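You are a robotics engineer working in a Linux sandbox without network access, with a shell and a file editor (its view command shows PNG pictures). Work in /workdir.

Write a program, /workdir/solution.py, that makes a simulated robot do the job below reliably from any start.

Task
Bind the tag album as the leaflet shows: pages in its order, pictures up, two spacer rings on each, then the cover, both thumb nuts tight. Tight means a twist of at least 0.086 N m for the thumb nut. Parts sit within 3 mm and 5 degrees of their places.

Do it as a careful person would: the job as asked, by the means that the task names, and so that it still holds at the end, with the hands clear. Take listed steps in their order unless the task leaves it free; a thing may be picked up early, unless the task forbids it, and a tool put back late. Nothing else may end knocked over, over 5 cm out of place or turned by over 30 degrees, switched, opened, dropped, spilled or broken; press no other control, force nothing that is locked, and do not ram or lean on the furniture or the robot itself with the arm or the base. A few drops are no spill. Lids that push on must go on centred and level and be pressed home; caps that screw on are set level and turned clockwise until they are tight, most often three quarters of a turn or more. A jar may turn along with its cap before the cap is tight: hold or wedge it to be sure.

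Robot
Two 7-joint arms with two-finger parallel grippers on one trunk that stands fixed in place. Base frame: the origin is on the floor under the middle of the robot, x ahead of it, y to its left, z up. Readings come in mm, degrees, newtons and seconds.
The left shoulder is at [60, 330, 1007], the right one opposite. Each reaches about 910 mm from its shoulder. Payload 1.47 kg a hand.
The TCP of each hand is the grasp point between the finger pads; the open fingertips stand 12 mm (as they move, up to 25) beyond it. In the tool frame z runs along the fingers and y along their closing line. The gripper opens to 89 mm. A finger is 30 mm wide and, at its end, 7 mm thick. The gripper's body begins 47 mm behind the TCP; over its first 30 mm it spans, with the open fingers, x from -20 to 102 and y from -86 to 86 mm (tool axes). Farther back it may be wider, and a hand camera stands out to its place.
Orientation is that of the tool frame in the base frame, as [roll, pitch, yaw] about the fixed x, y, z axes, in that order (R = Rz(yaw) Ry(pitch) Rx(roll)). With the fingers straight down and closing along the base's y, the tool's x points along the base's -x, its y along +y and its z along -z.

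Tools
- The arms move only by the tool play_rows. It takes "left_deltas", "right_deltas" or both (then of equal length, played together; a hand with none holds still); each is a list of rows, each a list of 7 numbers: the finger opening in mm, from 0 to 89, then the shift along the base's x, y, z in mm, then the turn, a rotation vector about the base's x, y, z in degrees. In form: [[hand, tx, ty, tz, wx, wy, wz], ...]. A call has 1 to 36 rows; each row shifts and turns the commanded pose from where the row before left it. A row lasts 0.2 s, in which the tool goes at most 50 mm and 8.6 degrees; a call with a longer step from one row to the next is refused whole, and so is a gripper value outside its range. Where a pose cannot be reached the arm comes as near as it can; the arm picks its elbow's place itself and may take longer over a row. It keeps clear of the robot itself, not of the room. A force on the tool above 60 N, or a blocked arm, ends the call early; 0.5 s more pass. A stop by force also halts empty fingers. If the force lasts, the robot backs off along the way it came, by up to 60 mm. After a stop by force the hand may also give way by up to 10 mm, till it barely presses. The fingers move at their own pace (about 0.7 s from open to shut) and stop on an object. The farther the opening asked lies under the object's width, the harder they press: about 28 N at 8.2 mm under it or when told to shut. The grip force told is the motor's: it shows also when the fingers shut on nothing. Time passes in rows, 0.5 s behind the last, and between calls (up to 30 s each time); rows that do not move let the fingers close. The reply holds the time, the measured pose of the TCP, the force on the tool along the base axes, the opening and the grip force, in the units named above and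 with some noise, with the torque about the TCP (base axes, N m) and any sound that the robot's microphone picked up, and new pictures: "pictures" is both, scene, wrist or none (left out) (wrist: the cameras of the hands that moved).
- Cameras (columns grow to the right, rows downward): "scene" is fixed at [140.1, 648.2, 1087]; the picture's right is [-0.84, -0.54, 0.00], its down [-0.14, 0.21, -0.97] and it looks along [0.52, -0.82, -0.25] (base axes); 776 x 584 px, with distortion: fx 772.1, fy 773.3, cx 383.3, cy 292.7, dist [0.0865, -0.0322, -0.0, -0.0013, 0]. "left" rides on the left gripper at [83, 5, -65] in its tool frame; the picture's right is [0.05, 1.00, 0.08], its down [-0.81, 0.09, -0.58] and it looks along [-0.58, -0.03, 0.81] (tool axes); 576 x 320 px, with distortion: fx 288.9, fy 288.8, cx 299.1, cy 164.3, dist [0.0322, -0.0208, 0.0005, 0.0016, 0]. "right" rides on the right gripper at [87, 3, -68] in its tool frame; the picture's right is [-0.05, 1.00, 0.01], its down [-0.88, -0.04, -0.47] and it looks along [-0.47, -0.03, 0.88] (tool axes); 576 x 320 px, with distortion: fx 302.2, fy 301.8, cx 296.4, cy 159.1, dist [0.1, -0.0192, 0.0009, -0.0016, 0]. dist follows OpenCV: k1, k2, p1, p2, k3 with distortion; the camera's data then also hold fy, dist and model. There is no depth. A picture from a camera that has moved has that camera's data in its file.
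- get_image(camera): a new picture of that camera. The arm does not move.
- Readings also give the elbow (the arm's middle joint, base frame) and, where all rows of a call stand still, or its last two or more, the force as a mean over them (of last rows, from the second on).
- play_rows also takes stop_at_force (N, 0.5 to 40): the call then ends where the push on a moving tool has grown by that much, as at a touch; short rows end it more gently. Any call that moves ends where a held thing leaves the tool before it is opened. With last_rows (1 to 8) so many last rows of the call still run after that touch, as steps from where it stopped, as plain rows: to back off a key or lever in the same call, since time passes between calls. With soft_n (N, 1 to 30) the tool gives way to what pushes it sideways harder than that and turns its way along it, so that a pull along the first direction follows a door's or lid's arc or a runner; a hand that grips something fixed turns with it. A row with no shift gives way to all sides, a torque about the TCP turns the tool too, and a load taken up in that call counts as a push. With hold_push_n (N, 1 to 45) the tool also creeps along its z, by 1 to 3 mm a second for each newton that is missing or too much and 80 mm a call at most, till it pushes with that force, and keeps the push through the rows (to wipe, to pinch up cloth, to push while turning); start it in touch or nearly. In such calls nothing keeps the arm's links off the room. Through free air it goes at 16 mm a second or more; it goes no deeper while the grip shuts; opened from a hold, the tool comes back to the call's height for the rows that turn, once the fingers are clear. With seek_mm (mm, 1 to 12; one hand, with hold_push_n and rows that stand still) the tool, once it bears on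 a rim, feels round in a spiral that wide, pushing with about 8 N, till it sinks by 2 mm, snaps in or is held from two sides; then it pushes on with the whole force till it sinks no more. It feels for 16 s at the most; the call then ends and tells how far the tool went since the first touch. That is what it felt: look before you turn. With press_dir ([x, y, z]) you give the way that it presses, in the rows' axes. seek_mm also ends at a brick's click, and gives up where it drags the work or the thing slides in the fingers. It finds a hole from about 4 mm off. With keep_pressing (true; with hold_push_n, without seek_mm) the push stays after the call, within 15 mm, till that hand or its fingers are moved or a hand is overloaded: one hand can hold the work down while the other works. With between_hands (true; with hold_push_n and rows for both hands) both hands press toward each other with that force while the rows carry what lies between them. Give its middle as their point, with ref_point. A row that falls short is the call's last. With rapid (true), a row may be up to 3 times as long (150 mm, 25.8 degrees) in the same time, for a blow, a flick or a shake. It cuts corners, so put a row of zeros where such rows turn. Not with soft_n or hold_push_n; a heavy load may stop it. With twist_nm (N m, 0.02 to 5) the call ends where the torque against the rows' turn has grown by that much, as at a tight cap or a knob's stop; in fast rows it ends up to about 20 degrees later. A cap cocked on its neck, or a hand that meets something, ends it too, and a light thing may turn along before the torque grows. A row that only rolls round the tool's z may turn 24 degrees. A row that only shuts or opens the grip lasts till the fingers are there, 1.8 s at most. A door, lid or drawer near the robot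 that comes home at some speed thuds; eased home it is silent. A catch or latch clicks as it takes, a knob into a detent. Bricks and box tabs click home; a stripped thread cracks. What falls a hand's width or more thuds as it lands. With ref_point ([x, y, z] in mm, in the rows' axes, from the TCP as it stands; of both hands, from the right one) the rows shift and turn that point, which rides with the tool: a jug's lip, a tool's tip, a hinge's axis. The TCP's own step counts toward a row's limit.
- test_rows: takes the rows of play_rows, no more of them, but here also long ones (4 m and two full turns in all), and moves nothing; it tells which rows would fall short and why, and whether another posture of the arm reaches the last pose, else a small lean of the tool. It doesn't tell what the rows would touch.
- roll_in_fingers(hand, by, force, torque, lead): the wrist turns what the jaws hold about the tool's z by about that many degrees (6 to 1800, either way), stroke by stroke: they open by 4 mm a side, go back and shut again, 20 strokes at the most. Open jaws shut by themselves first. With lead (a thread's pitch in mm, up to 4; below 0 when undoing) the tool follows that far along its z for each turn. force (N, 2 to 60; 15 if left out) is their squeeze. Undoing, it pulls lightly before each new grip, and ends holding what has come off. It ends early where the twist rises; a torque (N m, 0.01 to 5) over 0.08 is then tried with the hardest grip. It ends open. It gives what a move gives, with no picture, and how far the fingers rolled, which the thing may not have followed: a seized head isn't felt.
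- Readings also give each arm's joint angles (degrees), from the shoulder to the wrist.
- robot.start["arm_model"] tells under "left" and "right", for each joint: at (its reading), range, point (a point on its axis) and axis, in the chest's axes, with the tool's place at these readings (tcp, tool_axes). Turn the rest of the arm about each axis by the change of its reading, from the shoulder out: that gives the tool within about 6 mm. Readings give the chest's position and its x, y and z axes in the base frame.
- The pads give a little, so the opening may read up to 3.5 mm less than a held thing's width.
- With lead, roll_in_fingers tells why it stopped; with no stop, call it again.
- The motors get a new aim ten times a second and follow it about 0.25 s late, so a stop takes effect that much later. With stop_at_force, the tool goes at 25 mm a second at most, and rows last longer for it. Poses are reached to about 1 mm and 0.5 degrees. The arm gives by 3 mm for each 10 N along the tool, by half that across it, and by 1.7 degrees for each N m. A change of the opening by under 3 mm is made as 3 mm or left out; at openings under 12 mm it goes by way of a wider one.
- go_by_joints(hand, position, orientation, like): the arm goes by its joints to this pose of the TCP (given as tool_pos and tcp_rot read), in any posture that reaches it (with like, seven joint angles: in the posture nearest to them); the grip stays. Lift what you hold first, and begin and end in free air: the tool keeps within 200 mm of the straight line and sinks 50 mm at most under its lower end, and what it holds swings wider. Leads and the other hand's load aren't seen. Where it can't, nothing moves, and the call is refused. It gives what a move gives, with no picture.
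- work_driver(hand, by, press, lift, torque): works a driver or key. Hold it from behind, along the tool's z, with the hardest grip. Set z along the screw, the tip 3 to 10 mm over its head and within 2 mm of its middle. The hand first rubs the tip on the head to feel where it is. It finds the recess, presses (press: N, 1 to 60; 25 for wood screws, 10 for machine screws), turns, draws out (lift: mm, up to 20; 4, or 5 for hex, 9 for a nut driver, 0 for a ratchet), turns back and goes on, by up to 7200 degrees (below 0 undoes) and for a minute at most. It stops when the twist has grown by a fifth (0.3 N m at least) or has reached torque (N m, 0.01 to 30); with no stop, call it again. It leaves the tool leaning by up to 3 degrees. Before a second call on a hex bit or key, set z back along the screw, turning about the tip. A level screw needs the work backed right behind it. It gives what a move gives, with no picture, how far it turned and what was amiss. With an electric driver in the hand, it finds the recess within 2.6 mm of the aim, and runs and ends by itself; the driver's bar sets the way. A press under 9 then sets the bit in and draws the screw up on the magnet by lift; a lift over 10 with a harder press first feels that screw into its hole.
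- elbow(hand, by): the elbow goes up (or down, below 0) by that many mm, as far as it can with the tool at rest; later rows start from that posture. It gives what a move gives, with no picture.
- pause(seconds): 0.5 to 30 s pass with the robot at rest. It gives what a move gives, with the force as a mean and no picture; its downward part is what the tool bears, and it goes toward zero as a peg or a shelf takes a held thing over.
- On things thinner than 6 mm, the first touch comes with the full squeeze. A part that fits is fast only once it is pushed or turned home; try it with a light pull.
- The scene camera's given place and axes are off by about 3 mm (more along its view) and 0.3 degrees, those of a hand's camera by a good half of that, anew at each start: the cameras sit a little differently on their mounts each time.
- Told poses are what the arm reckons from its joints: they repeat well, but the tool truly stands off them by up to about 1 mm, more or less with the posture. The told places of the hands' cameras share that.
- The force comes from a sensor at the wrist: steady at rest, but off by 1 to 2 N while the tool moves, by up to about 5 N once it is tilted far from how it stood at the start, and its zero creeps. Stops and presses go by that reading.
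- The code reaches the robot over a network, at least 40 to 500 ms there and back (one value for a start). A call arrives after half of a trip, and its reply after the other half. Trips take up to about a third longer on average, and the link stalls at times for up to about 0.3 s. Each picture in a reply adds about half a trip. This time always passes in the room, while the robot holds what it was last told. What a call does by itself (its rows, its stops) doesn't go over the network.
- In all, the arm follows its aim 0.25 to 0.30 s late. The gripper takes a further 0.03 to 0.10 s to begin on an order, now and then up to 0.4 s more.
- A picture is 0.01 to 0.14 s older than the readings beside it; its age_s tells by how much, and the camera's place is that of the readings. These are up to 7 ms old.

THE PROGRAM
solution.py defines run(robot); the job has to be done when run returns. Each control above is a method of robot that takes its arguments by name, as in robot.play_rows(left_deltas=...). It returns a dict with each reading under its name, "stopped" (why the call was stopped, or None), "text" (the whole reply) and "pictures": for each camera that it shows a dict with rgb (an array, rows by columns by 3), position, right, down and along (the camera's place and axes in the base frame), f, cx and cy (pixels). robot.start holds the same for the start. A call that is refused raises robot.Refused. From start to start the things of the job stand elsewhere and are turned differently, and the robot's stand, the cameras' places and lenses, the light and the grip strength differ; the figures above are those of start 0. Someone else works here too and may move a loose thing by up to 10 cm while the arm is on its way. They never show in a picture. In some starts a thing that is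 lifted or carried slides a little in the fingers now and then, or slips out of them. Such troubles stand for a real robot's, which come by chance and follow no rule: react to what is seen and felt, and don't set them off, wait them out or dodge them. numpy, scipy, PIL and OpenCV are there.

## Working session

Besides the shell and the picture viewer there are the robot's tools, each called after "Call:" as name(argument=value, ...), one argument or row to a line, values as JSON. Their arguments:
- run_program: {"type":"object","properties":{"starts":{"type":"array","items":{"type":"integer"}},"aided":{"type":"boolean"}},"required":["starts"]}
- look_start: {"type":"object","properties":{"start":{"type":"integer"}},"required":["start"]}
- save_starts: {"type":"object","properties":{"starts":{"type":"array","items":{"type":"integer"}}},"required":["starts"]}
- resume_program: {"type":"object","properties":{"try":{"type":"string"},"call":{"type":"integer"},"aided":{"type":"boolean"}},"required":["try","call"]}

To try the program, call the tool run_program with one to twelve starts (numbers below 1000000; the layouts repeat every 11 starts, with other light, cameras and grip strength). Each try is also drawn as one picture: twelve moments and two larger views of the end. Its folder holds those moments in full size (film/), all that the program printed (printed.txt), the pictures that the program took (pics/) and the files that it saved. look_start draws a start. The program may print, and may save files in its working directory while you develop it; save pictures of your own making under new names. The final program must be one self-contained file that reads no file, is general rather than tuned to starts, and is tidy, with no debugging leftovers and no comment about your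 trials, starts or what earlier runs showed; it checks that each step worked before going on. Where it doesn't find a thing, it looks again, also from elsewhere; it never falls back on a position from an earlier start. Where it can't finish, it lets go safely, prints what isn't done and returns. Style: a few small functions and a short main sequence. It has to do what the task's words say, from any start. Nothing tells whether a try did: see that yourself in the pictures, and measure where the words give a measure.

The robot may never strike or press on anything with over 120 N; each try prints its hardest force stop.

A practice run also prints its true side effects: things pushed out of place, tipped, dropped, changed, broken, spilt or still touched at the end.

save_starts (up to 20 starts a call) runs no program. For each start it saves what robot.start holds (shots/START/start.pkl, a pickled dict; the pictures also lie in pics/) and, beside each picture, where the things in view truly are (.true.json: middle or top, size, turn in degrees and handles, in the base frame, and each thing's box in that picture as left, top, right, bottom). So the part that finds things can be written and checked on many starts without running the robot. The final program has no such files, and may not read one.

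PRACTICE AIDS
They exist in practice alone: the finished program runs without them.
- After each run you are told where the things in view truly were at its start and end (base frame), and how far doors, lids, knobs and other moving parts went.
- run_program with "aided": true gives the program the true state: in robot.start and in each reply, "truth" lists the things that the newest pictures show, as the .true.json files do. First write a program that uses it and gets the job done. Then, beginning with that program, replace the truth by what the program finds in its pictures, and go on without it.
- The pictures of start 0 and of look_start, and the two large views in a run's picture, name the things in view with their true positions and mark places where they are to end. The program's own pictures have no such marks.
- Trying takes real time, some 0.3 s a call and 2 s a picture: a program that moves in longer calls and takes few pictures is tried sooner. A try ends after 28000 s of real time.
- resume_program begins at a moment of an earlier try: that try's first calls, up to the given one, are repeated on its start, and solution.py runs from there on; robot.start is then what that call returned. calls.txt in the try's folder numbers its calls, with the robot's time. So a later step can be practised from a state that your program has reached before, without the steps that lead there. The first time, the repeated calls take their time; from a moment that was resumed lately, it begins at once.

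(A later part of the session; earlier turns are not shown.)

```bash
cd /workdir; cat src/a_core.py src/a2_arm.py
```

```text
"""Binds the tag album: five pages with two spacer rings on each, the front cover and two thumb nuts."""
from contextlib import suppress
from functools import cached_property
from itertools import product

import cv2
import numpy as np
from numpy.linalg import inv, norm
from scipy import ndimage
from scipy.spatial.transform import Rotation

UP = np.array([0.0, 0.0, 1.0])
TOO_COSTLY = 10


class Trouble(Exception):
    """A step did not work out."""


class OutOfReach(Trouble):
    """No grasp will do."""


class NotThere(Trouble):
    """A part does not show where it was expected."""


# ---------------------------------------------------------------- geometry (mm, degrees, 4 x 4 poses)

def wrap(angle):
    return (angle + 180) % 360 - 180


def azimuth(v):
    return np.degrees(np.arctan2(v[1], v[0]))


def apart(a, b):
    """The distance as seen from above."""
    return norm((a - b)[..., :2], axis=-1)


def toward(angle):
    a = np.radians(angle)
    return np.stack([np.cos(a), np.sin(a), 0 * a], -1)


def pose(at=(0, 0, 0), turn=(0, 0, 0)):
    T = np.eye(4)
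    T[:3, :3] = cv2.Rodrigues(np.radians(np.asarray(turn, float)))[0]
    T[:3, 3] = at
    return T


def turn_of(T):
    return Rotation.from_matrix(T[:3, :3]).as_rotvec(degrees=True)


def carry(T, points):
    return np.asarray(points, float) @ T[:3, :3].T + T[:3, 3]


def about(point, turn):
    return pose(point, turn) @ pose(-point)


def tilt(T):
    return np.degrees(np.arccos(np.clip(T[2, 2], -1, 1)))


def raised(T, by):
    return pose(UP * by) @ T


def attitude(heading, pitch=0, roll=0):
    """Fingers down with the camera on the side of the heading; pitch lifts the camera."""
    return pose(turn=UP * heading) @ pose(turn=(roll, 0, 0)) @ pose(turn=(0, -pitch, 0)) @ np.diag([1.0, -1, -1, 1])


def lean_and_heading(T):
    axis = np.cross(-UP, T[:3, 2])
    lean = axis / max(norm(axis), 1e-9) * np.degrees(np.arctan2(norm(axis), -T[2, 2]))
    return lean, azimuth((pose(turn=-lean) @ T)[:3, 0])


def on_level(eye, point, z):
    """Where the ray from the eye through the point meets the level z."""
    return eye + (point - eye) * (z - eye[2]) / (point - eye)[..., 2:]


def grid(xs, ys, zs):
    return np.array(list(product(xs, ys, zs)), float)


def oblong(start, end, width, *zs):
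    return grid((start, end), (-width / 2, width / 2), zs)


def box(low, high):
    return grid(*np.linspace(low, high, 5).T)


def circles(*radius_and_z):
    return np.vstack([toward(np.arange(0, 360, 10)) * radius + UP * z for radius, z in radius_and_z])


def ramp(value, fine, limit):
    """A cost that is 0 up to the fine value and TOO_COSTLY at the limit."""
    return TOO_COSTLY * np.maximum((value - fine) / (limit - fine), 0) ** 2


# ---------------------------------------------------------------- the kit
# The figures hold for a kit of size 1; the size of the kit at hand is measured. A card's x points to its
# holes. Cards and rings have their origin in the underside, a nut in its middle, with the hole toward -z.

LEAFLET = ["blue page", "orange page", "purple page", "yellow page", "red page"]
HOLES = grid([62.7], (-17.8, 17.8), [0])
COVER, SHEET, PAGE, RING, NUT, POST, RAIL = 5, 1.5, 6.7, 5.1, 13.6, 52, 12.3
BODIES = {
    **dict.fromkeys(["back cover", "front cover"], [oblong(-79.2, 79.2, 55.3, 0, COVER)]),
    **dict.fromkeys(LEAFLET, [oblong(-77.4, 77.4, 53.6, 0, SHEET), oblong(-73.7, 39.5, 47.7, PAGE)]),
    "ring": [circles((8, 0), (8, RING))],
    "nut": [circles((8.2, -NUT / 2), (8.2, 5.2), (7.4, NUT / 2))],
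}
# Convex bodies whose outlines show in pictures, each with how it differs from its surroundings, if that is known.
LIGHTER, DARKER, YELLOWER = (1, 1, 1), (-1, -1, -1), (1.5, 1.5, -3)
LOOKS = {
    "back cover": [(oblong(-70.8, 48.3, 46.2, COVER), LIGHTER)],
    "front cover": [(oblong(-57.2, 17.8, 34, COVER), LIGHTER)],
    **dict.fromkeys(LEAFLET, [(oblong(-65.1, 32.35, 39.7, PAGE), LIGHTER)]),
    "ring": [(circles((8, RING)), None), (circles((2.9, RING)), DARKER)],
    "nut": [(BODIES["nut"][0], YELLOWER), (circles((2.5, -NUT / 2)), DARKER)],
}
# A card's colour against the white of its panel, and how light the picture in that panel is.
TINTS = {"blue page": (0.47, 0.72, 1, 0.56), "orange page": (1, 0.57, 0.3, 0.34), "red page": (1, 0.37, 0.32, 0.7),
         "purple page": (0.82, 0.61, 1, 0.5), "yellow page": (1, 0.86, 0.35, 0.62), "cover": (0.79, 1, 0.96, 0.98)}


class Part:
    def __init__(self, name, place, size, views=()):
        self.name, self.pose, self.size, self.views = name, place, size, views
        self.looks = [(body * size, polarity) for body, polarity in LOOKS[name]]
        self.body = np.vstack(BODIES[name]) * size
        self.width = np.ptp(self.body[:, 1])
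        self.round = name in ("ring", "nut")

    @property
    def at(self):
        return self.pose[:3, 3]

    @property
    def on_its_side(self):
        return 45 < tilt(self.pose) < 135

    @property
    def corners(self):
        return carry(self.pose, self.body)


# ---------------------------------------------------------------- cameras and arms

def tip_length(opening):
    """How far the fingertips stand beyond the TCP."""
    return np.interp(opening, [0, 16, 30, 42, 54, 62, 70, 89], [24.8, 25.3, 25, 24.1, 22.5, 20.9, 18.7, 12.5])


def hand_points(opening):
    """Points on the fingers and on the front of the gripper, its camera and the wrist, in the tool frame."""
    tip, half = tip_length(opening), opening / 2
    finger = np.vstack([grid(np.linspace(-x, x, 7), (half + 1, half + thick), [tip - back]) for x, thick, back in
                        ((13, 7.4, 0), (15.5, 7.4, 2), (15.5, 7.4, 8), (15.5, 8, 16), (15.5, 10, 25), (15.5, 12, 36),
                         (15.5, 18, 43), (15.5, 24, 50), (15.5, 24, 60))])
    return np.vstack([finger, finger * (1, -1, 1), grid(range(-20, 21, 10), range(-80, 81, 10), [-47]),
                      grid([-20], range(-80, 81, 10), (-57, -67, -77)),
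                      grid(range(30, 103, 6), range(-30, 31, 6), [-47]),
                      grid([-45], range(-40, 41, 10), range(-160, -89, 10))])


class View:
    """A picture from a hand's camera, with the means to look up points of the room in it."""

    def __init__(self, arm, picture):
        self.arm, self.picture, self.tool, self.opening = arm, picture, arm.tool, arm.width
        self.told = pose(picture["position"])
        self.told[:3, :3] = np.column_stack([picture[k] for k in ("right", "down", "along")])
        self.white = np.percentile(picture["rgb"][::4, ::4], 75, axis=(0, 1)) + 1

    @property
    def camera(self):
        return self.told @ self.arm.mount_error

    @property
    def eye(self):
        return self.camera[:3, 3]

    @cached_property
    def image(self):
        self.image = cv2.GaussianBlur(np.float32(self.picture["rgb"]), (0, 0), 0.6)
        half, tip = self.opening / 2, tip_length(self.opening)
        finger = np.r_[grid((-16, 17), (half, half + 9), [tip + 1]), grid((-16, 17), (half, half + 24), [-25])]
        for side in (1, -1):
            self.hide(carry(self.tool, finger * (1, side, 1)))
        return self.image

    def hide(self, points):
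        cv2.fillConvexPoly(self.image, cv2.convexHull(np.int32(self.pixels(points).round())), (np.nan,) * 3)

    def pixels(self, points):
        p = carry(inv(self.camera), points)
        x, y = np.moveaxis(np.clip(p[..., :2] / np.maximum(p[..., 2:], 1), -4, 4), -1, 0)
        lens, r = self.picture, np.minimum(x * x + y * y, 2.2)
        k1, k2, p1, p2, k3 = lens.get("dist", np.zeros(5))
        gain = np.polyval([k3, k2, k1, 1], r)
        u = x * gain + 2 * p1 * x * y + p2 * (r + 2 * x * x)
        v = y * gain + 2 * p2 * x * y + p1 * (r + 2 * y * y)
        return np.stack([u * lens["f"] + lens["cx"], v * lens.get("fy", lens["f"]) + lens["cy"]], -1)

    def sample(self, pixels):
        """Colours at a grid of pixels; NaN outside the picture and where it is hidden."""
        return cv2.remap(self.image, np.float32(pixels), None, cv2.INTER_LINEAR, borderValue=(np.nan,) * 3)

    def colours(self, points):
        return self.sample(self.pixels(points.reshape(-1, *points.shape[-2:]))).reshape(points.shape)

    def tint(self, points, rank=50):
        return np.percentile(self.colours(points), rank, axis=0) / self.white + 0.01

    def shows(self, points):
        return np.isfinite(self.colours(points)).all()


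class Arm:
    def __init__(self, robot, name):
        self.robot, self.name, self.reply = robot, name, robot.start
        self.side = 1 if name == "left" else -1
        self.shoulder = np.add(robot.start["chest position"], robot.start["arm_model"][name]["point"][0])
        self.home = pose(self.shoulder + (460, 150 * self.side, 0)) @ attitude(0, 10)
        self.aim, self.grip, self.mount_error = self.tool, self.width, np.eye(4)
        self.mount = inv(self.tool) @ View(self, robot.start["pictures"][name]).told
        self.clear_level = self.held = self.hold = self.taken_at = None

    def read(self, what):
        return np.array(self.reply[f"{self.name}_{what}"], float)

    @property
    def tool(self):
        turn = Rotation.from_euler("xyz", self.read("tcp_rot"), degrees=True)
        return pose(self.read("tool_pos"), turn.as_rotvec(degrees=True))

    @property
    def width(self):
        return float(self.read("width"))

    def outward(self, point):
        return azimuth(point - self.shoulder)

    def distance(self, point):
        return apart(point, self.shoulder)

    def posture(self, T):
        """For poses of the tool: how much farther the arm could stretch, and how its wrist is bent and twisted."""
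        span = np.einsum("...i,...ij", self.shoulder - T[..., :3, 3], T[..., :3, :3])
        span = span - span * (76, 76, 0) / norm(span[..., :2], axis=-1, keepdims=True) + UP * 246.8
        length = norm(span, axis=-1, keepdims=True)
        elbow = 0.55 * span + T[..., 2, :3] * np.sqrt(np.maximum(298 ** 2 - (0.46 * length) ** 2, 0))
        x, y, z = np.moveaxis(-elbow, -1, 0)
        return 647.5 - length[..., 0], azimuth((z, np.hypot(x, y))), abs(azimuth((x, y)))

    def strain(self, T):
        slack, bend, twist = self.posture(T)
        return ramp(slack, 22, 2) + ramp(bend, 50, 22) + ramp(twist, 112, 155)

    def wrist_turn(self, T):
        """The heading counted from the middle of the last joint's range."""
        return wrap(lean_and_heading(T)[1] - self.outward(T[:3, 3]))

    def way(self, start, goal, step):
        """Poses from the start to the goal that turn the way round which the wrist can go."""
        ends = [np.r_[T[:3, 3], lean_and_heading(T)[0], self.outward(T[:3, 3]) + self.wrist_turn(T)]
                for T in (start, goal)]
        change = ends[1] - ends[0]
        count = int(max(norm(change[:3]) / step, (norm(change[3:6]) + abs(change[6])) / min(step, 8))) + 1
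        return [pose(c[:3], c[3:6]) @ attitude(c[6]) for c in np.linspace(*ends, count + 1)[1:]]

    def play(self, path, pictures="none", **options):
        """Plays a row for each opening and pose of the path; returns whether a stop has ended it."""
        rows = []
        for grip, T in path:
            rows.append(np.r_[grip, (T - self.aim)[:3, 3], turn_of(T @ inv(self.aim))].round(6).tolist())
            self.grip, self.aim = grip, T
        while rows:
            part, rows = rows[:36], rows[36:]
            self.reply = self.robot.play_rows(**{f"{self.name}_deltas": part}, **options,
                                              pictures="none" if rows else pictures)
            if self.held and not -8 < self.width - self.held.width < 3:
                lost, self.held, self.aim = self.held, None, self.tool
                raise Trouble(f"the {lost.name} is not in the hand")
            if self.reply["stopped"] or "out of reach" in self.reply["text"]:
                self.aim = self.tool
                if not (self.reply["stopped"] and options.keys() & {"stop_at_force", "twist_nm"}):
                    raise Trouble(f"the {self.name} arm was stopped on its way")
                return True
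        if norm((self.aim - self.tool)[:3, 3]) > 4:
            self.aim = self.tool
        return False

    def move(self, *goals, grip=None, step=35, rest=0, **options):
        grip, poses = self.grip if grip is None else float(np.clip(grip, 0, 89)), [self.aim]
        for goal in goals:
            poses += self.way(poses[-1], goal, step)
        return self.play([(grip, T) for T in poses[1:] + poses[-1:] * max(rest, not goals)], **options)

    @property
    def wound_up(self):
        return abs(self.read("joint angles")[2]) > 55

    def go_home(self):
        """Goes out of the way, in the end by the joints, into the posture with the elbow up."""
        if self.clear_level:
            with suppress(Trouble):
                self.move(*self.route(self.home))
        at, turn = self.home[:3, 3], Rotation.from_matrix(self.home[:3, :3]).as_euler("xyz", degrees=True)
        like = np.array([-self.side * self.outward(at), 15, 0, 105, 0, 60, self.side * self.wrist_turn(self.home)])
        self.reply = self.robot.go_by_joints(hand=self.name, position=at.tolist(), orientation=turn.tolist(),
                                             like=like.tolist())
        self.aim = self.home

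    def hovering(self, T):
        """The pose, raised till the hand and what it holds are clear above all things, and drawn into reach."""
        points = hand_points(self.grip)
        if self.held:
            points = np.r_[points, carry(self.hold, self.held.body)]
        T = raised(T, max(self.clear_level - carry(T, points)[:, 2].min(), 0))
        return pose(toward(self.outward(T[:3, 3])) * min(self.posture(T)[0] - 10, 0)) @ T

    def route(self, goal):
        """Poses that lead up, across and down to the goal."""
        if norm((goal - self.aim)[:2, 3]) < 8 and norm(turn_of(goal @ inv(self.aim))) < 6:
            return [goal]
        start, end = self.hovering(self.aim), self.hovering(goal)
        return [start, *map(self.hovering, self.way(start, end, 35)[2:-1:3]), end, goal]

    def settle(self, goal, point):
        """Comes down onto the goal, and again with a better aim, till the point that rides with the tool is right."""
        self.move(*self.route(raised(goal, 4)))
        aim = goal
        for _ in range(4):
            self.move(raised(aim, 4), aim, step=4.5, rest=1)
            miss = goal @ inv(self.tool)
            dbg('settle', carry(miss, point) - point, turn_of(miss))
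            if norm((carry(miss, point) - point) * (1, 1, 0.4)) < 0.45:
                return
            aim = miss @ aim

    def feel(self, shift, step=1.5):
        """Moves on gently; returns how far short of the whole shift a touch has stopped it."""
        goal = pose(shift) @ self.tool
        self.move(pose(shift) @ self.aim, step=step, stop_at_force=3)
        return (goal - self.tool)[:3, 3] @ shift / norm(shift) if self.reply["stopped"] else 0

    def press(self, T):
        """Keeps the fingertips pressed on what they touch in the pose, without pushing it aside."""
        self.move(*self.route(raised(T, 10)))
        self.move(raised(T, 4), step=2, rest=3)
        spot, push = self.tool[:3, 3], dict(hold_push_n=6, press_dir=[0, 0, -1], keep_pressing=True)
        self.move(rest=6, **push)
        if abs(self.tool - T)[2, 3] > 8:
            raise Trouble(f"there is nothing under the {self.name} hand")
        for _ in range(2):
            self.move(pose((spot - self.tool[:3, 3]) * (1, 1, 0)) @ self.aim, step=3, rest=3, **push)

    def rise(self):
        self.move(raised(self.aim, 15), step=5)
        self.move(self.hovering(self.aim))

    def look(self, *goals, **options):
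        self.move(*goals, rest=2, pictures="wrist", **options)
        return View(self, self.reply["pictures"][self.name])

    def sighting(self, point, T, ray):
        """The pose, shifted sideways till the camera sees the point along the ray of the tool frame."""
        eye = (T @ self.mount @ self.mount_error)[:3, 3]
        return pose(point - on_level(eye, eye + T[:3, :3] @ ray, point[2])) @ T

    def unseen(self, points, poses, opening):
        """For each pose of the tool, the share of the points that would be outside the picture or hidden."""
        view = View(self, self.robot.start["pictures"][self.name])
        view.tool, view.told, view.opening = np.eye(4), self.mount, opening
        if self.held:
            view.hide(carry(self.hold, self.held.body * 1.05))
        return np.isnan(view.colours(np.array([carry(inv(T), points) for T in poses]))).mean((1, 2))

    def study(self, points, T, grip=None):
        """Two views of the points with the tool turned as in the pose, so that the arm's own errors cancel there."""
        rays = grid(np.linspace(-0.2, -0.95, 6), np.linspace(-0.9, 0.9, 13), [1])
        above = self.hovering(T)
        poses = np.array([self.sighting(points.mean(0), above, ray) for ray in rays])
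        steep, unseen = -rays @ T[2, :3] / norm(rays, axis=1), self.unseen(points, poses, grip or self.width)
        cost = self.strain(poses) + ramp(steep, 1, 0.3) + ramp(norm(rays - (-0.43, 0, 1), axis=1), 0, 2) + 10 * unseen
        pairs = cost + cost[:, None] + ramp(norm(rays - rays[:, None], axis=2), 0.7, 0)
        chosen = poses[list(np.unravel_index(pairs.argmin(), pairs.shape))]
        dbg('study', *rays[list(np.unravel_index(pairs.argmin(), pairs.shape))], pairs.min(), unseen[list(np.unravel_index(pairs.argmin(), pairs.shape))])
        return [self.look(*self.route(T), grip=grip) for T in sorted(chosen, key=lambda T: norm(T - self.aim))]
```

```bash
cd /workdir; cat src/b_see.py
```

```text
# ---------------------------------------------------------------- fitting shapes to pictures

def outline(view, T, body):
    """Points along the outline that a convex body has in the view, their pixels and outward normals."""
    p = carry(inv(view.camera) @ T, body)
    loop = cv2.convexHull(np.float32(p[:, :2] / np.maximum(p[:, 2:], 1)), returnPoints=False).ravel()
    corners = body[np.r_[loop, loop[0]]]
    run = np.r_[0, np.cumsum(norm(np.diff(view.pixels(carry(T, corners)), axis=0), axis=1))]
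    marks = np.linspace(0, run[-1], int(np.clip(run[-1] / 2, 8, 300)))
    points = np.stack([np.interp(marks, run, c) for c in corners.T], -1)
    normals = np.diff(view.pixels(carry(T, points)), axis=0)[:, ::-1] * (1, -1)
    points = (points[1:] + points[:-1]) / 2
    return points, view.pixels(carry(T, points)), normals / (norm(normals, axis=1, keepdims=True) + 1e-9)


def edges(view, pixels, normals, polarity, reach):
    """The nearest clear edge along each normal, and its contrast from 0 to 1 (NaN where out of sight)."""
    steps = np.arange(-reach - 1, reach + 1.1, 0.5)
    profile = view.sample(pixels[:, None] + normals[:, None] * steps[:, None])
    inner, outer = profile[:, :-2] + 10, profile[:, 2:] + 10
    strength = norm(inner - outer, axis=2) / (1.7 * profile.mean((1, 2))[:, None] + 25)
    if polarity:
        strength = np.minimum(strength, np.log(inner / outer) @ polarity)
    before, here, after, steps = strength[:, :-2], strength[:, 1:-1], strength[:, 2:], steps[2:-2]
    peaks = (here * (here > before) * (here >= after)).clip(0)
    best = np.arange(len(here)), np.argmax(peaks / (1 + (steps / reach) ** 2), axis=1)
    nudge = (after - before)[best] / np.maximum(2 * here - before - after, 1e-6)[best] / 4
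    offset = steps[best[1]] + np.nan_to_num(nudge).clip(-0.25, 0.25)
    return pixels + normals * offset[:, None], np.minimum(peaks[best] / 0.08, 1)


def fit(views, shape, start, give, reaches=(6, 3, 2, 1.5)):
    """Moves a shape from the start until its outlines lie on the edges in the views.

    give tells how far it may be off: in x, y and z, about these axes, and in scale.
    Returns its pose, the share of its outlines that is matched, and its scale.
    """
    give, x = np.pad(np.array(give, float), (0, 7 - len(give))), np.zeros(7)

    def placed(x):
        return start @ pose(give[:3] * x[:3], give[3:6] * x[3:6]), 1 + give[6] * x[6]

    def misses(x):
        T, scale = placed(x)
        return np.concatenate([((view.pixels(carry(T, points * scale)) - found) * normals).sum(1)
                               for view, points, normals, found, _ in matches])

    for reach in reaches:
        (T, scale), matches = placed(x), []
        for view, (body, polarity) in product(views, shape):
            if np.ptp(body[:, 2]) or carry(inv(T), view.eye)[2] * body[0, 2] > body[0, 2] ** 2:
                points, pixels, normals = outline(view, T, body * scale)
                matches.append((view, points / scale, normals, *edges(view, pixels, normals, polarity, reach)))
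        contrast, miss, step = np.concatenate([m[4] for m in matches]), misses(x), np.zeros(7)
        slopes = np.stack([(misses(x + d) - miss) * 100 if d @ give else 0 * miss for d in np.eye(7) / 100], -1)
        for tolerance in reach * np.array([2, 1, 0.5, 0.3, 0.3]):
            weighted = slopes.T * np.nan_to_num(contrast) ** 2 / (1 + ((miss + slopes @ step) / tolerance) ** 2)
            step = -np.linalg.solve(weighted @ slopes + 4 * np.eye(7), weighted @ miss + 4 * x)
        x = x + step
    matched = np.nansum(np.minimum(2 * contrast, 1) * (abs(miss + slopes @ step) < 0.8))
    T, scale = placed(x)
    return T, matched / max(np.isfinite(contrast).sum(), 0.3 * len(contrast)), scale


def calibrate(views):
    """Finds how a camera truly sits on its hand from where its views show the open fingertips."""
    first = views[0]
    blend = View(first.arm, first.picture)
    blend.image = cv2.GaussianBlur(np.float32(np.mean([view.picture["rgb"] for view in views], 0)), (0, 0), 0.6)
    tip = np.vstack([grid((-x, x), first.opening / 2 + np.array([0.6, 7.4]), [z])
                     for x, z in ((15.5, 0), (15.5, 9.3), (14.8, 11), (13, 11.8))])
    fingers = [(tip, DARKER), (tip * (1, -1, 1), DARKER)]
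    seen, matched, _ = fit([blend], fingers, first.tool, (4, 4, 4), (20, 12, 6, 3, 2, 1.5))
    if matched < 0.4:
        raise Trouble(f"the {first.arm.name} camera does not show its fingers")
    first.arm.mount_error = inv(first.told) @ first.tool @ inv(seen) @ first.camera


# ---------------------------------------------------------------- finding the parts

MAP = np.dstack(np.meshgrid(range(350, 1050, 2), range(-750, 750, 2), 0))


def from_above(view, z):
    """The picture laid onto the level z: its colours, the places of its cells and their spacing."""
    middle = on_level(view.eye, view.eye + view.camera[:3, 2], z)
    cell = norm(middle - view.eye) / 300
    places = middle + cell * np.dstack([*np.mgrid[-300:301, -300:301], np.zeros((601, 601))])
    return view.colours(places), places, cell


def white_panels(view):
    """Light oblongs in the view, each as pose, length and width on a level 300 mm below the camera."""
    image, places, cell = from_above(view, view.eye[2] - 300)
    white = np.nan_to_num((image / view.white).min(2), nan=9)
    for level in np.geomspace(0.2, 1.2, 14):
        for contour in cv2.findContours(np.uint8(white > level), cv2.RETR_LIST, cv2.CHAIN_APPROX_SIMPLE)[0]:
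            area = -cv2.contourArea(contour, True) * cell ** 2
            if 1600 < area < 9000:
                centre, (a, b), angle = cv2.minAreaRect(np.float32(places[contour[:, 0, 1], contour[:, 0, 0], :2]))
                if area > 0.93 * a * b and 2 < max(a, b) / min(a, b) < 2.75:
                    yield pose((*centre, places[0, 0, 2]), UP * (angle + 90 * (b > a))), max(a, b), min(a, b)


def card_sightings(view):
    """Each card in the view: its name, the way from the camera to it if it were of size 1, and its heading."""
    for panel, length, width in white_panels(view):
        def tint(xs, ys=(-0.2, 0, 0.2), rank=50):
            return view.tint(carry(panel, grid(xs, ys, [0]) * (length, width, 0)), rank)

        along = np.linspace(-0.4, 0.4, 15)
        white, margin = tint(along, (-0.47, -0.45, -0.43, 0.43, 0.45, 0.47), 75), tint((-0.55, -0.54, 0.54, 0.55))
        looks = np.r_[margin / white / (margin / white).max(), tint(along)[1] / white[1]]
        name = min(TINTS, key=lambda name: norm(looks - TINTS[name]))
        if not norm(looks - TINTS[name]) < 0.5:
            continue
        if name == "cover":
            name = "back cover" if length > 2.37 * width else "front cover"
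        card, (inset, _) = BODIES[name][0], LOOKS[name][0]
        middle, span = inset.mean(0), np.ptp(inset[:, 0])
        hole_end = (card[:, 0].max() - middle[0] - np.array([4, 6, 8])) / span
        ahead, behind = (np.nan_to_num(norm(np.log(tint(end * hole_end) / margin)), nan=0.5) for end in (1, -1))
        if abs(ahead - behind) > 0.2:
            panel = panel @ pose(turn=UP * 180 * (behind < ahead))
            yield name, (panel[:3, 3] - view.eye) * span / length - panel[:3, :3] @ middle, azimuth(panel[:3, 0])


def find_cards(views, size):
    """The cards that the views show, by name; their size, unless known, is that at which the views agree."""
    seen, fitted = {name: {} for name in LOOKS}, {}
    for view in views:
        for name, way, heading in card_sightings(view):
            seen[name][view] = way, heading
    sizes = [norm(a.eye - b.eye) / norm(sightings[a][0] - sightings[b][0]) for sightings in seen.values()
             for a, b in product(sightings, repeat=2) if norm(a.eye - b.eye) > 50]
    if not (size or sizes):
        raise Trouble("no cards are in sight")
    size, give = size or np.median(sizes), (5, 5, 5, 2, 2, 3, 0 if size else 0.02)
    for name, sightings in seen.items():
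        guesses = [pose(view.eye + size * way, UP * heading) for view, (way, heading) in sightings.items()]
        fits = [fit(list(sightings), Part(name, guess, size).looks, guess, give)
                for guess in guesses if guess[:, 0] @ sum(guesses)[:, 0] > 0.5]
        if fits:
            fitted[name] = max(fits, key=lambda result: result[1])
    size *= np.median([scale for _, _, scale in fitted.values()] or 1)
    return {name: Part(name, T, size) for name, (T, matched, _) in fitted.items() if matched > 0.3}


def roundness(view, z, radius):
    """How clearly the view shows a circle of about that radius round each place on the level z."""
    image, places, cell = from_above(view, z)
    slope = np.gradient(image, axis=0) + 1j * np.gradient(image, axis=1)
    grain = np.nan_to_num((slope ** 2).mean(2) * (image.mean(2) + 15) ** -2)
    grain /= abs(grain) + 0.03 ** 2
    around = (np.arange(-20, 21)[:, None] + 1j * np.arange(-20, 21)) * cell
    rim = np.exp(-((abs(around) - radius) / 1.2) ** 2 + 2j * np.angle(around))
    return sum(cv2.filter2D(np.float32(f(grain)), -1, f(rim)) for f in (np.real, np.imag)) / abs(rim).sum(), places


def round_spots(views, table, top, size):
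    """Places between the two levels where the views agree on something round, and how clearly; the clearest first."""
    z = table + 15
    maps = {view: roundness(view, z, 8.4 * size) for view in views}
    spots = np.array([[on_level(view.eye, place, level) for level in np.arange(table + 3, top, 3)]
                      for view, (score, places) in maps.items()
                      for place in places[(score > 0.42) & (score == ndimage.maximum_filter(score, 13))]])
    total, weights, kept = 0, 0.05, []
    for view, (score, places) in maps.items() if len(spots) else ():
        cells = (on_level(view.eye, spots, z) - places[0, 0]) / np.ptp(places[:2, 0, 0])
        weight = ((spots - view.eye)[..., 2] / norm(spots - view.eye, axis=2)) ** 10
        weight *= np.isfinite(view.colours(spots[:, :, None] + circles((9, 0))[::6])).all((2, 3))
        total += weight * ndimage.map_coordinates(ndimage.maximum_filter(score, 3), cells.T[:2], order=1).T
        weights += weight
    for clear, ray in sorted(zip(total / weights, spots), key=lambda pair: -pair[0].max()):
        if clear.max() > 0.42 and all(apart(ray[clear.argmax()], spot) > 14 for spot, _ in kept):
            kept.append((ray[clear.argmax()], clear.max()))
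    return kept


def colouring(views, spot):
    """Of the thing at the spot: how pale it is (brass less than wood, all else more), and how yellow it stands out."""
    steep = sorted((view for view in views if view.shows(spot + circles((7, 0)))), key=lambda v: norm(v.eye - spot))
    inside, outside = (np.vstack([view.colours(spot + points) / view.white + 0.01 for view in steep[:3]]).T
                       for points in (circles((4, 0), (6, 0)), circles((14, 0))))
    green, blue = inside[1:] / inside[0]
    return (np.percentile(blue, 20) + 3 * max(abs(np.median(green) - 0.83) - 0.17, 0),
            np.log(np.median(green / blue) / np.nanmedian(outside[1] / outside[2])))


def find_round_parts(views, spots, size, wood):
    """The rings among the spots, and what may be nuts, the likeliest first; wood is the paleness of a ring."""
    rings, nuts = [], []
    for spot, clear in spots:
        pale, yellow = colouring(views, spot)
        brassy = clear - max(pale / wood, 0.6) + min(yellow, 0.25)
        if clear > 0.66 and 0.78 < pale / wood < 1.4:
            rings.append(Part("ring", pose(spot - UP * RING), size))
        elif brassy > -0.05:
            nuts.append((brassy, Part("nut", pose(spot - UP * 3), size)))
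    return rings, [nut for _, nut in sorted(nuts, key=lambda pair: -pair[0])]


def refit(views, part):
    """Corrects the pose of a part from close views."""
    if part.round:
        starts, turns = [raised(part.pose, by) for by in (0, -4, 4)], [20 * part.on_its_side]
    else:
        starts, turns = [part.pose @ pose((by, 0, 0)) for by in (0, -7, 7)], [3, 3, 3]
    fits = [fit(views, part.looks, start, [4, 4, 4, *turns], reaches)
            for start in starts for reaches in ((5, 3, 2, 1.5), (14, 9, 5, 3, 2, 1.5))]
    best = max(matched for _, matched, _ in fits)
    T = next(T for T, matched, _ in fits if matched > best - 0.03)
    dbg('refit', part.name, round(best, 2), (T - part.pose)[:3, 3], turn_of(inv(part.pose) @ T), [v.id for v in views], T[:3, 3]); FITS.append((part.name, part.size, T, best, [v.id for v in views]))
    if best < 0.55:
        raise NotThere(f"the {part.name} is not where it should be")
    part.pose, part.views = T, views


def read_nut(views, nut):
    """Finds out whether a nut stands or lies, and which end has the hole."""
    starts = [pose(nut.at + UP * by, (turn, 0, 0)) for by in (-4, 0, 4) for turn in (0, 180)]
    starts += [pose(nut.at, UP * heading) @ pose(turn=(0, 90, 0)) for heading in range(0, 360, 30)]
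    nut.pose = max((fit(views, nut.looks, start, (4, 4, 4, 20 * (abs(start[2, 2]) < 0.5)), (10, 6, 4, 3, 2, 1.5))
                    for start in starts), key=lambda result: result[1])[0]
    hole_in_top = 0
    for view in views:
        facing = nut.pose[:3, 2] @ (view.eye - nut.at) / norm(view.eye - nut.at)
        middle, rim = (view.tint(carry(nut.pose, circles((radius, np.sign(facing) * NUT / 2)) * nut.size), 25).sum()
                       for radius in (1.3, 4.8))
        hole_in_top += np.nan_to_num(0.9 - middle / rim).clip(-0.15, 0.3) * facing ** 3
    if hole_in_top > 0:
        nut.pose = nut.pose @ pose(turn=(0, 180, 0))
    dbg('read_nut', nut.at, nut.pose[:3, 2], hole_in_top)
    refit(views, nut)
    gloss = [np.ptp(np.log(view.colours(nut.at + circles((1.5, 6), (3, 6))) + 15), axis=0).max() for view in views]
    if np.nanprod(gloss) < 0.1:
        raise NotThere("what was taken for a nut is not of metal")


def cluttered(views, z):
    """For each cell of the table's map, whether no view shows the bare table through it at the level z."""
    bare = np.zeros(MAP.shape[:2], bool)
    for view in views:
        shade = np.log((view.colours(MAP + UP * z) + 4) / (view.white + 4))
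        bare |= (np.ptp(shade, axis=2) < 0.08) & (shade[..., 1] > -0.4)
    return ~bare


def rail_heading(card, cards, heading):
    """The direction, near that heading, in which the rails under the card run on between the cards."""
    for view, other in product(card.views, cards):
        view.hide(carry(other.pose, other.body * 1.1))

    def sharpness(angle):
        patch = carry(pose(card.at, UP * angle), grid(range(-80, 50, 2), range(-70, 70, 2), [0]).reshape(-1, 70, 3))
        across = np.vstack([np.diff(np.log(view.colours(patch) + 15), axis=1) for view in card.views])
        return np.sum(np.nansum(across.clip(-0.15, 0.15), axis=0) ** 2)

    return max(heading + np.arange(-35, 36), key=sharpness)
```

```bash
cd /workdir; cat src/c_plan.py
```

```text
# ---------------------------------------------------------------- what lies where

class Bench:
    """The arms and what they know of the things on the table."""

    def __init__(self, robot):
        self.arms = [Arm(robot, "left"), Arm(robot, "right")]
        self.size = self.table = self.extent = self.clutter = self.wood = self.album = self.threaded = None
        self.cards, self.rings, self.nuts, self.bumps = {}, [], [], []
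        self.bound, self.skew, self.surveys = [("back cover", pose())], 0, 0
        self.wanted, self.duds = np.zeros(3), []

    @property
    def top(self):
        """The uppermost card of the album and its place in it."""
        name, place = [(name, place) for name, place in self.bound if name in self.cards][-1]
        return self.cards[name], place

    @property
    def loose_cards(self):
        return [card for card in self.cards.values() if card.name not in dict(self.bound)]

    @property
    def hinge(self):
        return HOLES.mean(0) * self.size

    @property
    def tips(self):
        return carry(self.album, (HOLES + UP * POST) * self.size)

    @property
    def turner(self):
        """The arm on the side of the posts."""
        return self.arms[int(self.album[1, 0] < 0)]

    def nearest(self, point):
        return min(self.arms, key=lambda arm: arm.distance(point))

    def aside(self, point):
        """How far the point is from the album's middle; under 100 on the album."""
        return norm(carry(inv(self.album), point) * (1, 2, 0))

    def park(self, but=None):
        for arm in self.arms:
            if arm.aim is not arm.home and (arm is not but or arm.wound_up):
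                arm.go_home()

    def survey(self):
        """Looks over the whole table, from other places each time, and finds all parts."""
        views, offset = [], 30 * toward(137 * self.surveys) * (self.surveys > 0)
        self.surveys += 1
        for arm in self.arms:
            for y, way in ((470, 1), (280, -1), (90, 1)):
                for x in range(4)[::way]:
                    point = offset + (590 + 100 * x, arm.side * y, arm.shoulder[2] - 250)
                    T = pose(point + UP * (208 - 7 * x)) @ attitude(0, 18 + 6 * x)
                    views.append(arm.look(arm.sighting(point, T, (-0.4, 0, 1)), grip=89))
            arm.go_home()
            if self.album is None:
                calibrate([view for view in views if view.arm is arm])
        self.take_stock(views)

    def take_stock(self, views):
        cards = find_cards(views, self.size)
        top = [name for name, _ in self.bound if name not in ("ring", "nut")][-1]
        if top not in cards:
            if self.album is None:
                raise Trouble("the back cover is not in sight")
            cards[top] = self.cards[top]
        if self.album is None:
            self.size, self.table = cards[top].size, np.median([card.at[2] for card in cards.values()]) - RAIL
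        self.cards, self.clutter = cards, cluttered(views, self.table + 10)
        self.follow_top()
        spots = [(spot, clear) for spot, clear in round_spots(views, self.table, cards[top].at[2] + 26, self.size)
                 if apart(self.tips, spot).min() > 12 and (spot[2] < self.table + 35 or self.aside(spot) < 100)]
        self.wood = self.wood or np.median([colouring(views, spot)[0] for spot, _ in spots[:9]])
        rings, nuts = find_round_parts(views, spots, self.size, self.wood)
        rings.sort(key=lambda ring: self.aside(ring.at))
        self.rings, self.nuts = (sorted(parts, key=lambda part: sum(apart(part.at, dud) < 8 for dud in self.duds))
                                 for parts in (rings, nuts))
        if self.extent is None:
            corners = np.vstack([part.corners for part in [*cards.values(), *rings]])
            self.extent = cv2.convexHull(np.float32(corners[:, :2]))
        dbg('stock', self.size, self.table, {n: c.at for n, c in self.cards.items()}, len(self.rings), [n.at for n in self.nuts])

    def follow_top(self):
        card, place = self.top
        self.album = card.pose @ about(self.hinge, -UP * self.skew) @ inv(place)
        for arm in self.arms:
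            arm.clear_level = self.tips[:, 2].max() + 22

    def find_posts(self, views):
        """Corrects the pose of the album from close views of its top card and its posts."""
        refit(views, self.top[0])
        self.follow_top()
        foot = self.top[1][2, 3] / self.size + PAGE
        post = circles((2, foot), (2, POST - 3), (1.3, POST))
        old = self.album
        self.album, m, _ = fit(views, [((post + hole) * self.size, None) for hole in HOLES], self.album,
                         (0.5, 0.5, 0.3), (3, 2, 1.5))
        dbg('posts', m, (inv(old) @ self.album)[:3, 3], carry(self.album, self.hinge + UP * POST * self.size), azimuth(self.album[:3, 0]), self.album[:2, 2] * 57.3)

    def relief(self, without):
        """A function that tells for poses of the tool how far some points that ride with it are above all things."""
        solids = [tip + circles((4.5, 0)) for tip in self.tips if apart(tip, without.at) > 4]
        solids += [carry(self.album, oblong(-101, 101, 100, 0))] + self.bumps
        solids += [ring.at + circles((30, -7)) for ring in self.rings]
        solids += [np.vstack(without.corners[:, None] + circles((5, 0))) * (1, 1, 0)]
        parts = [Part(name, self.album @ place, self.size) for name, place in self.bound if name != "nut"]
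        for part in parts + self.loose_cards + self.rings + self.nuts[:2]:
            solids += [carry(part.pose, body * self.size) for body in BODIES[part.name] if part is not without]
        table, corner = min(self.table, without.corners[:, 2].min()), MAP[0, 0]
        clutter = self.clutter & cluttered(without.views, self.table + 10)
        ground = cv2.resize(np.float32(table + RAIL * clutter), None, fx=2, fy=2)
        for solid in sorted(solids, key=lambda solid: solid[:, 2].max()):
            cv2.fillConvexPoly(ground, cv2.convexHull(np.int32((solid - corner)[:, :2])), max(*solid[:, 2], table))
        ground = cv2.blur(cv2.dilate(cv2.erode(ground, np.ones((5, 5))), np.ones((9, 9))), (5, 5))

        def gap(T, points):
            x, y, z = np.moveaxis(T[..., :3, :3] @ points.T + T[..., :3, 3:] - corner[:, None], -2, 0)
            return (z - ground.take(np.ravel_multi_index(np.int32([y, x]), ground.shape, "clip"))).min(-1)

        return gap

    def free_spots(self, part, T, headings=range(0, 360, 15)):
        """The pose of a ring or nut, turned by the headings, at some bare places on the table, with their costs."""
        bare = MAP[::10, ::10][ndimage.distance_transform_edt(~self.clutter, 2)[::10, ::10] > 30] + UP * self.table
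        spots = [spot for spot in sorted(bare, key=lambda spot: abs(spot[1]))
                 if cv2.pointPolygonTest(self.extent, tuple(spot[:2]), False) > 0 and apart(self.tips, spot).min() > 110
                 and all(apart(spot, nut.at) > 45 for nut in self.nuts[:2] if nut is not part)]
        if not spots:
            raise OutOfReach("there is no room on the table")
        return [(pose(spot, UP * heading) @ T, ramp(self.turner.distance(spot), 600, 800))
                for spot in spots[::len(spots) // 30 + 1] for heading in headings]


# ---------------------------------------------------------------- choosing a grasp

ENTRY = 6


def card_grasps(bench, card):
    """Poses of the tool in the card's frame that pinch its long edges, with their costs."""
    edge, tip = BODIES[card.name][0][:, 2].max() * card.size, tip_length(card.width)
    depths = {7.5: 0, 4.5: 1, edge - 2: 7}
    for along, heading, pitch, roll, depth in product(range(-48, 43, 6), (0, 180), range(-20, 41, 5), (-7, 0, 7), depths):
        sink = depth - 13 * abs(np.sin(np.radians(pitch))) + card.width / 2 * abs(np.radians(roll))
        yield (pose((along, 0, edge)) @ attitude(heading, pitch, roll) @ pose(UP * (sink - tip)),
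               ((along + 4) / 30) ** 2 + (pitch / 35) ** 2 + abs(roll) / 7 + depths[depth])


def round_grasp(part, pitch, depth, back=0):
    """The pose of the tool in a level frame at the part whose fingers reach that deep below its top."""
    angle = np.radians(pitch)
    lowest = (tip_length(part.width) - 2.5) * np.cos(angle) + 13 * abs(np.sin(angle)) + 2.5
    return pose((back, 0, part.corners[:, 2].max() - part.at[2] - depth + lowest)) @ attitude(0, pitch)


def round_grasps(part, pitches=range(0, 46, 5)):
    depths = (8, 4) if part.name == "ring" else (NUT * part.size - 2.5, 6)
    return [(round_grasp(part, pitch, depth), (pitch / 30) ** 2 + 2 * (depth < depths[0]))
            for pitch in pitches for depth in depths]


def spun(at):
    return [pose(at, UP * heading) for heading in range(0, 360, 15)]


def plan(bench, arms, part, starts, grasps, goals, limit=2 * TOO_COSTLY):
    """The easiest way to take the part at one of its starts to one of its goals: the arm and its two poses."""
    gap, points = bench.relief(part), np.r_[hand_points(part.width + 9), hand_points(part.width)[:252]]
    (grasps, grasp_costs), (goals, goal_costs) = (map(np.array, zip(*pairs)) for pairs in (grasps, goals))
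    tools, ways = np.r_[starts, goals][:, None] @ grasps, []
    lifted = tools.copy()
    lifted[..., 2, 3] = arms[0].clear_level + 25
    for arm in arms:
        cost = arm.strain(lifted)
        for costs, poses, within in zip(cost, tools, cost < 2 * TOO_COSTLY):
            costs[within] += ramp(gap(poses[within], points), 2.5, -0.5)
        picks, puts = cost[:len(starts)], cost[len(starts):] + goal_costs[:, None]
        total = picks.min(0) + puts.min(0) + grasp_costs
        best = total.argmin()
        ways.append((total[best], arm, starts[picks[:, best].argmin()] @ grasps[best],
                     goals[puts[:, best].argmin()] @ grasps[best]))
        plan.info[arm.name] = (picks[:, best].min(), puts[:, best].min(), grasp_costs[best], goal_costs[puts[:, best].argmin()])
    cost, arm, pick, put = min(ways, key=lambda way: way[0])
    G = inv(part.pose) @ pick
    dbg('plan', part.name, part.at.round(), arm.name, round(cost, 1), np.array(plan.info[arm.name]).round(1), 'G', G[:3, 3].round(), np.degrees(np.arcsin(G[2, :2])).round(), round(azimuth(G[:3, 0])),
        'post', np.round(arm.posture(pick)), np.round(arm.posture(put)), 'gap', gap(pick, points).round(1), gap(put, points).round(1), 'tilt', round(tilt(put @ inv(G))))
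    if cost > limit:
        raise OutOfReach(f"there is no way to take the {part.name}")
    return arm, pick, put


def plan_stroke(bench, place, least_pitch):
    """The pitch and the headings of a clockwise stroke on the nut at that place."""
    arm, strokes = bench.turner, []
    headings = azimuth(bench.album[:3, 0]) - 97 * arm.side + np.arange(50, -51, -5)
    for pitch in range(least_pitch, 41, 5):
        tools = [pose((bench.album @ place)[:3, 3] + UP * 50) @ attitude(heading, pitch) for heading in headings]
        strokes.append((pitch, headings[arm.strain(np.array(tools)) < 2]))
    pitch, headings = max(strokes, key=lambda stroke: min(len(stroke[1]), 14))
    if len(headings) < 5:
        raise OutOfReach("the posts are too far off to turn a nut")
    return pitch, headings


def plan_binding(bench, part, place):
    """Plans to carry a part to where it has just gone onto the posts above its place."""
    onto = bench.album @ pose((*place[:2, 3], POST * bench.size - part.body[:, 2].min() - ENTRY))
    if part.name == "ring":
        return plan(bench, bench.arms, part, spun(part.at), round_grasps(part), [(T, 0) for T in spun(onto[:3, 3])])
    if part.name == "nut":
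        pitch, headings = plan_stroke(bench, place, 10)
        goal = pose(onto[:3, 3], UP * headings[0])
        return plan(bench, [bench.turner], part, spun(part.at), round_grasps(part, [pitch])[:1], [(goal, 0)], 7)
    goals = [(onto @ about(bench.hinge, (roll, lift, 0)), (roll / 4.5) ** 2 + (lift / 4.5) ** 2)
             for roll, lift in product((-7, -3.5, 0, 3.5, 7), (0, 4))]
    limit = TOO_COSTLY * (1 if abs(part.at[2] - bench.table - RAIL) < 4 else 2)
    return plan(bench, bench.arms, part, [part.pose], card_grasps(bench, part), goals, limit)


def plan_relay(bench, card, place):
    """Plans to lay a card across the album, where either hand can get a better grasp on it."""
    goals = [(bench.album @ place @ pose((along, 0, 6), UP * side * heading) @ pose((6, 0, 0)), abs(heading - 90) / 15)
             for along, side, heading in product((-35, -10), (1, -1), (70, 90, 110))]
    return plan(bench, bench.arms, card, [card.pose], card_grasps(bench, card), goals, TOO_COSTLY)


def plan_nut_move(bench, nut, tip):
    """Plans to carry a nut to a bare spot, and either to tip its hole a quarter turn down or to lay it handier."""
    starts = [pose(nut.at, UP * azimuth(nut.pose[:3, 2]))] if nut.on_its_side else spun(nut.at)
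    grasps = [(pose((back, 0, 0)) @ T, cost + abs(back) / 3) for back in (-9, 0, 9) for T, cost in round_grasps(nut)]
    if tip:
        grasps = [(round_grasp(nut, -12, np.ptp(nut.corners[:, 2]) - above, 10), above - 2) for above in (2, 4)]
        goals = bench.free_spots(nut, pose(UP * 11 * nut.size, (0, -68, 0)))
    elif nut.on_its_side:
        grasps = [(turn @ T, cost) for turn in spun(np.zeros(3))[::6] for T, cost in grasps]
        goals = bench.free_spots(nut, pose(UP * 8), range(-60, 61, 30))
    else:
        goals = bench.free_spots(nut, pose(UP * 7), range(0, 360, 30))
    return plan(bench, bench.arms, nut, starts, grasps, goals)


def plan_return(bench, arm):
    """The pose in which to let go of the held part: a ring at a bare spot, all else where it was taken."""
    ring = arm.held
    if ring.name != "ring":
        return arm.taken_at
    goals = bench.free_spots(ring, pose(UP * 7))
    return plan(bench, [arm], ring, [ring.pose], [(inv(ring.pose) @ arm.taken_at, 0)], goals, np.inf)[2]
plan.info = {}
```

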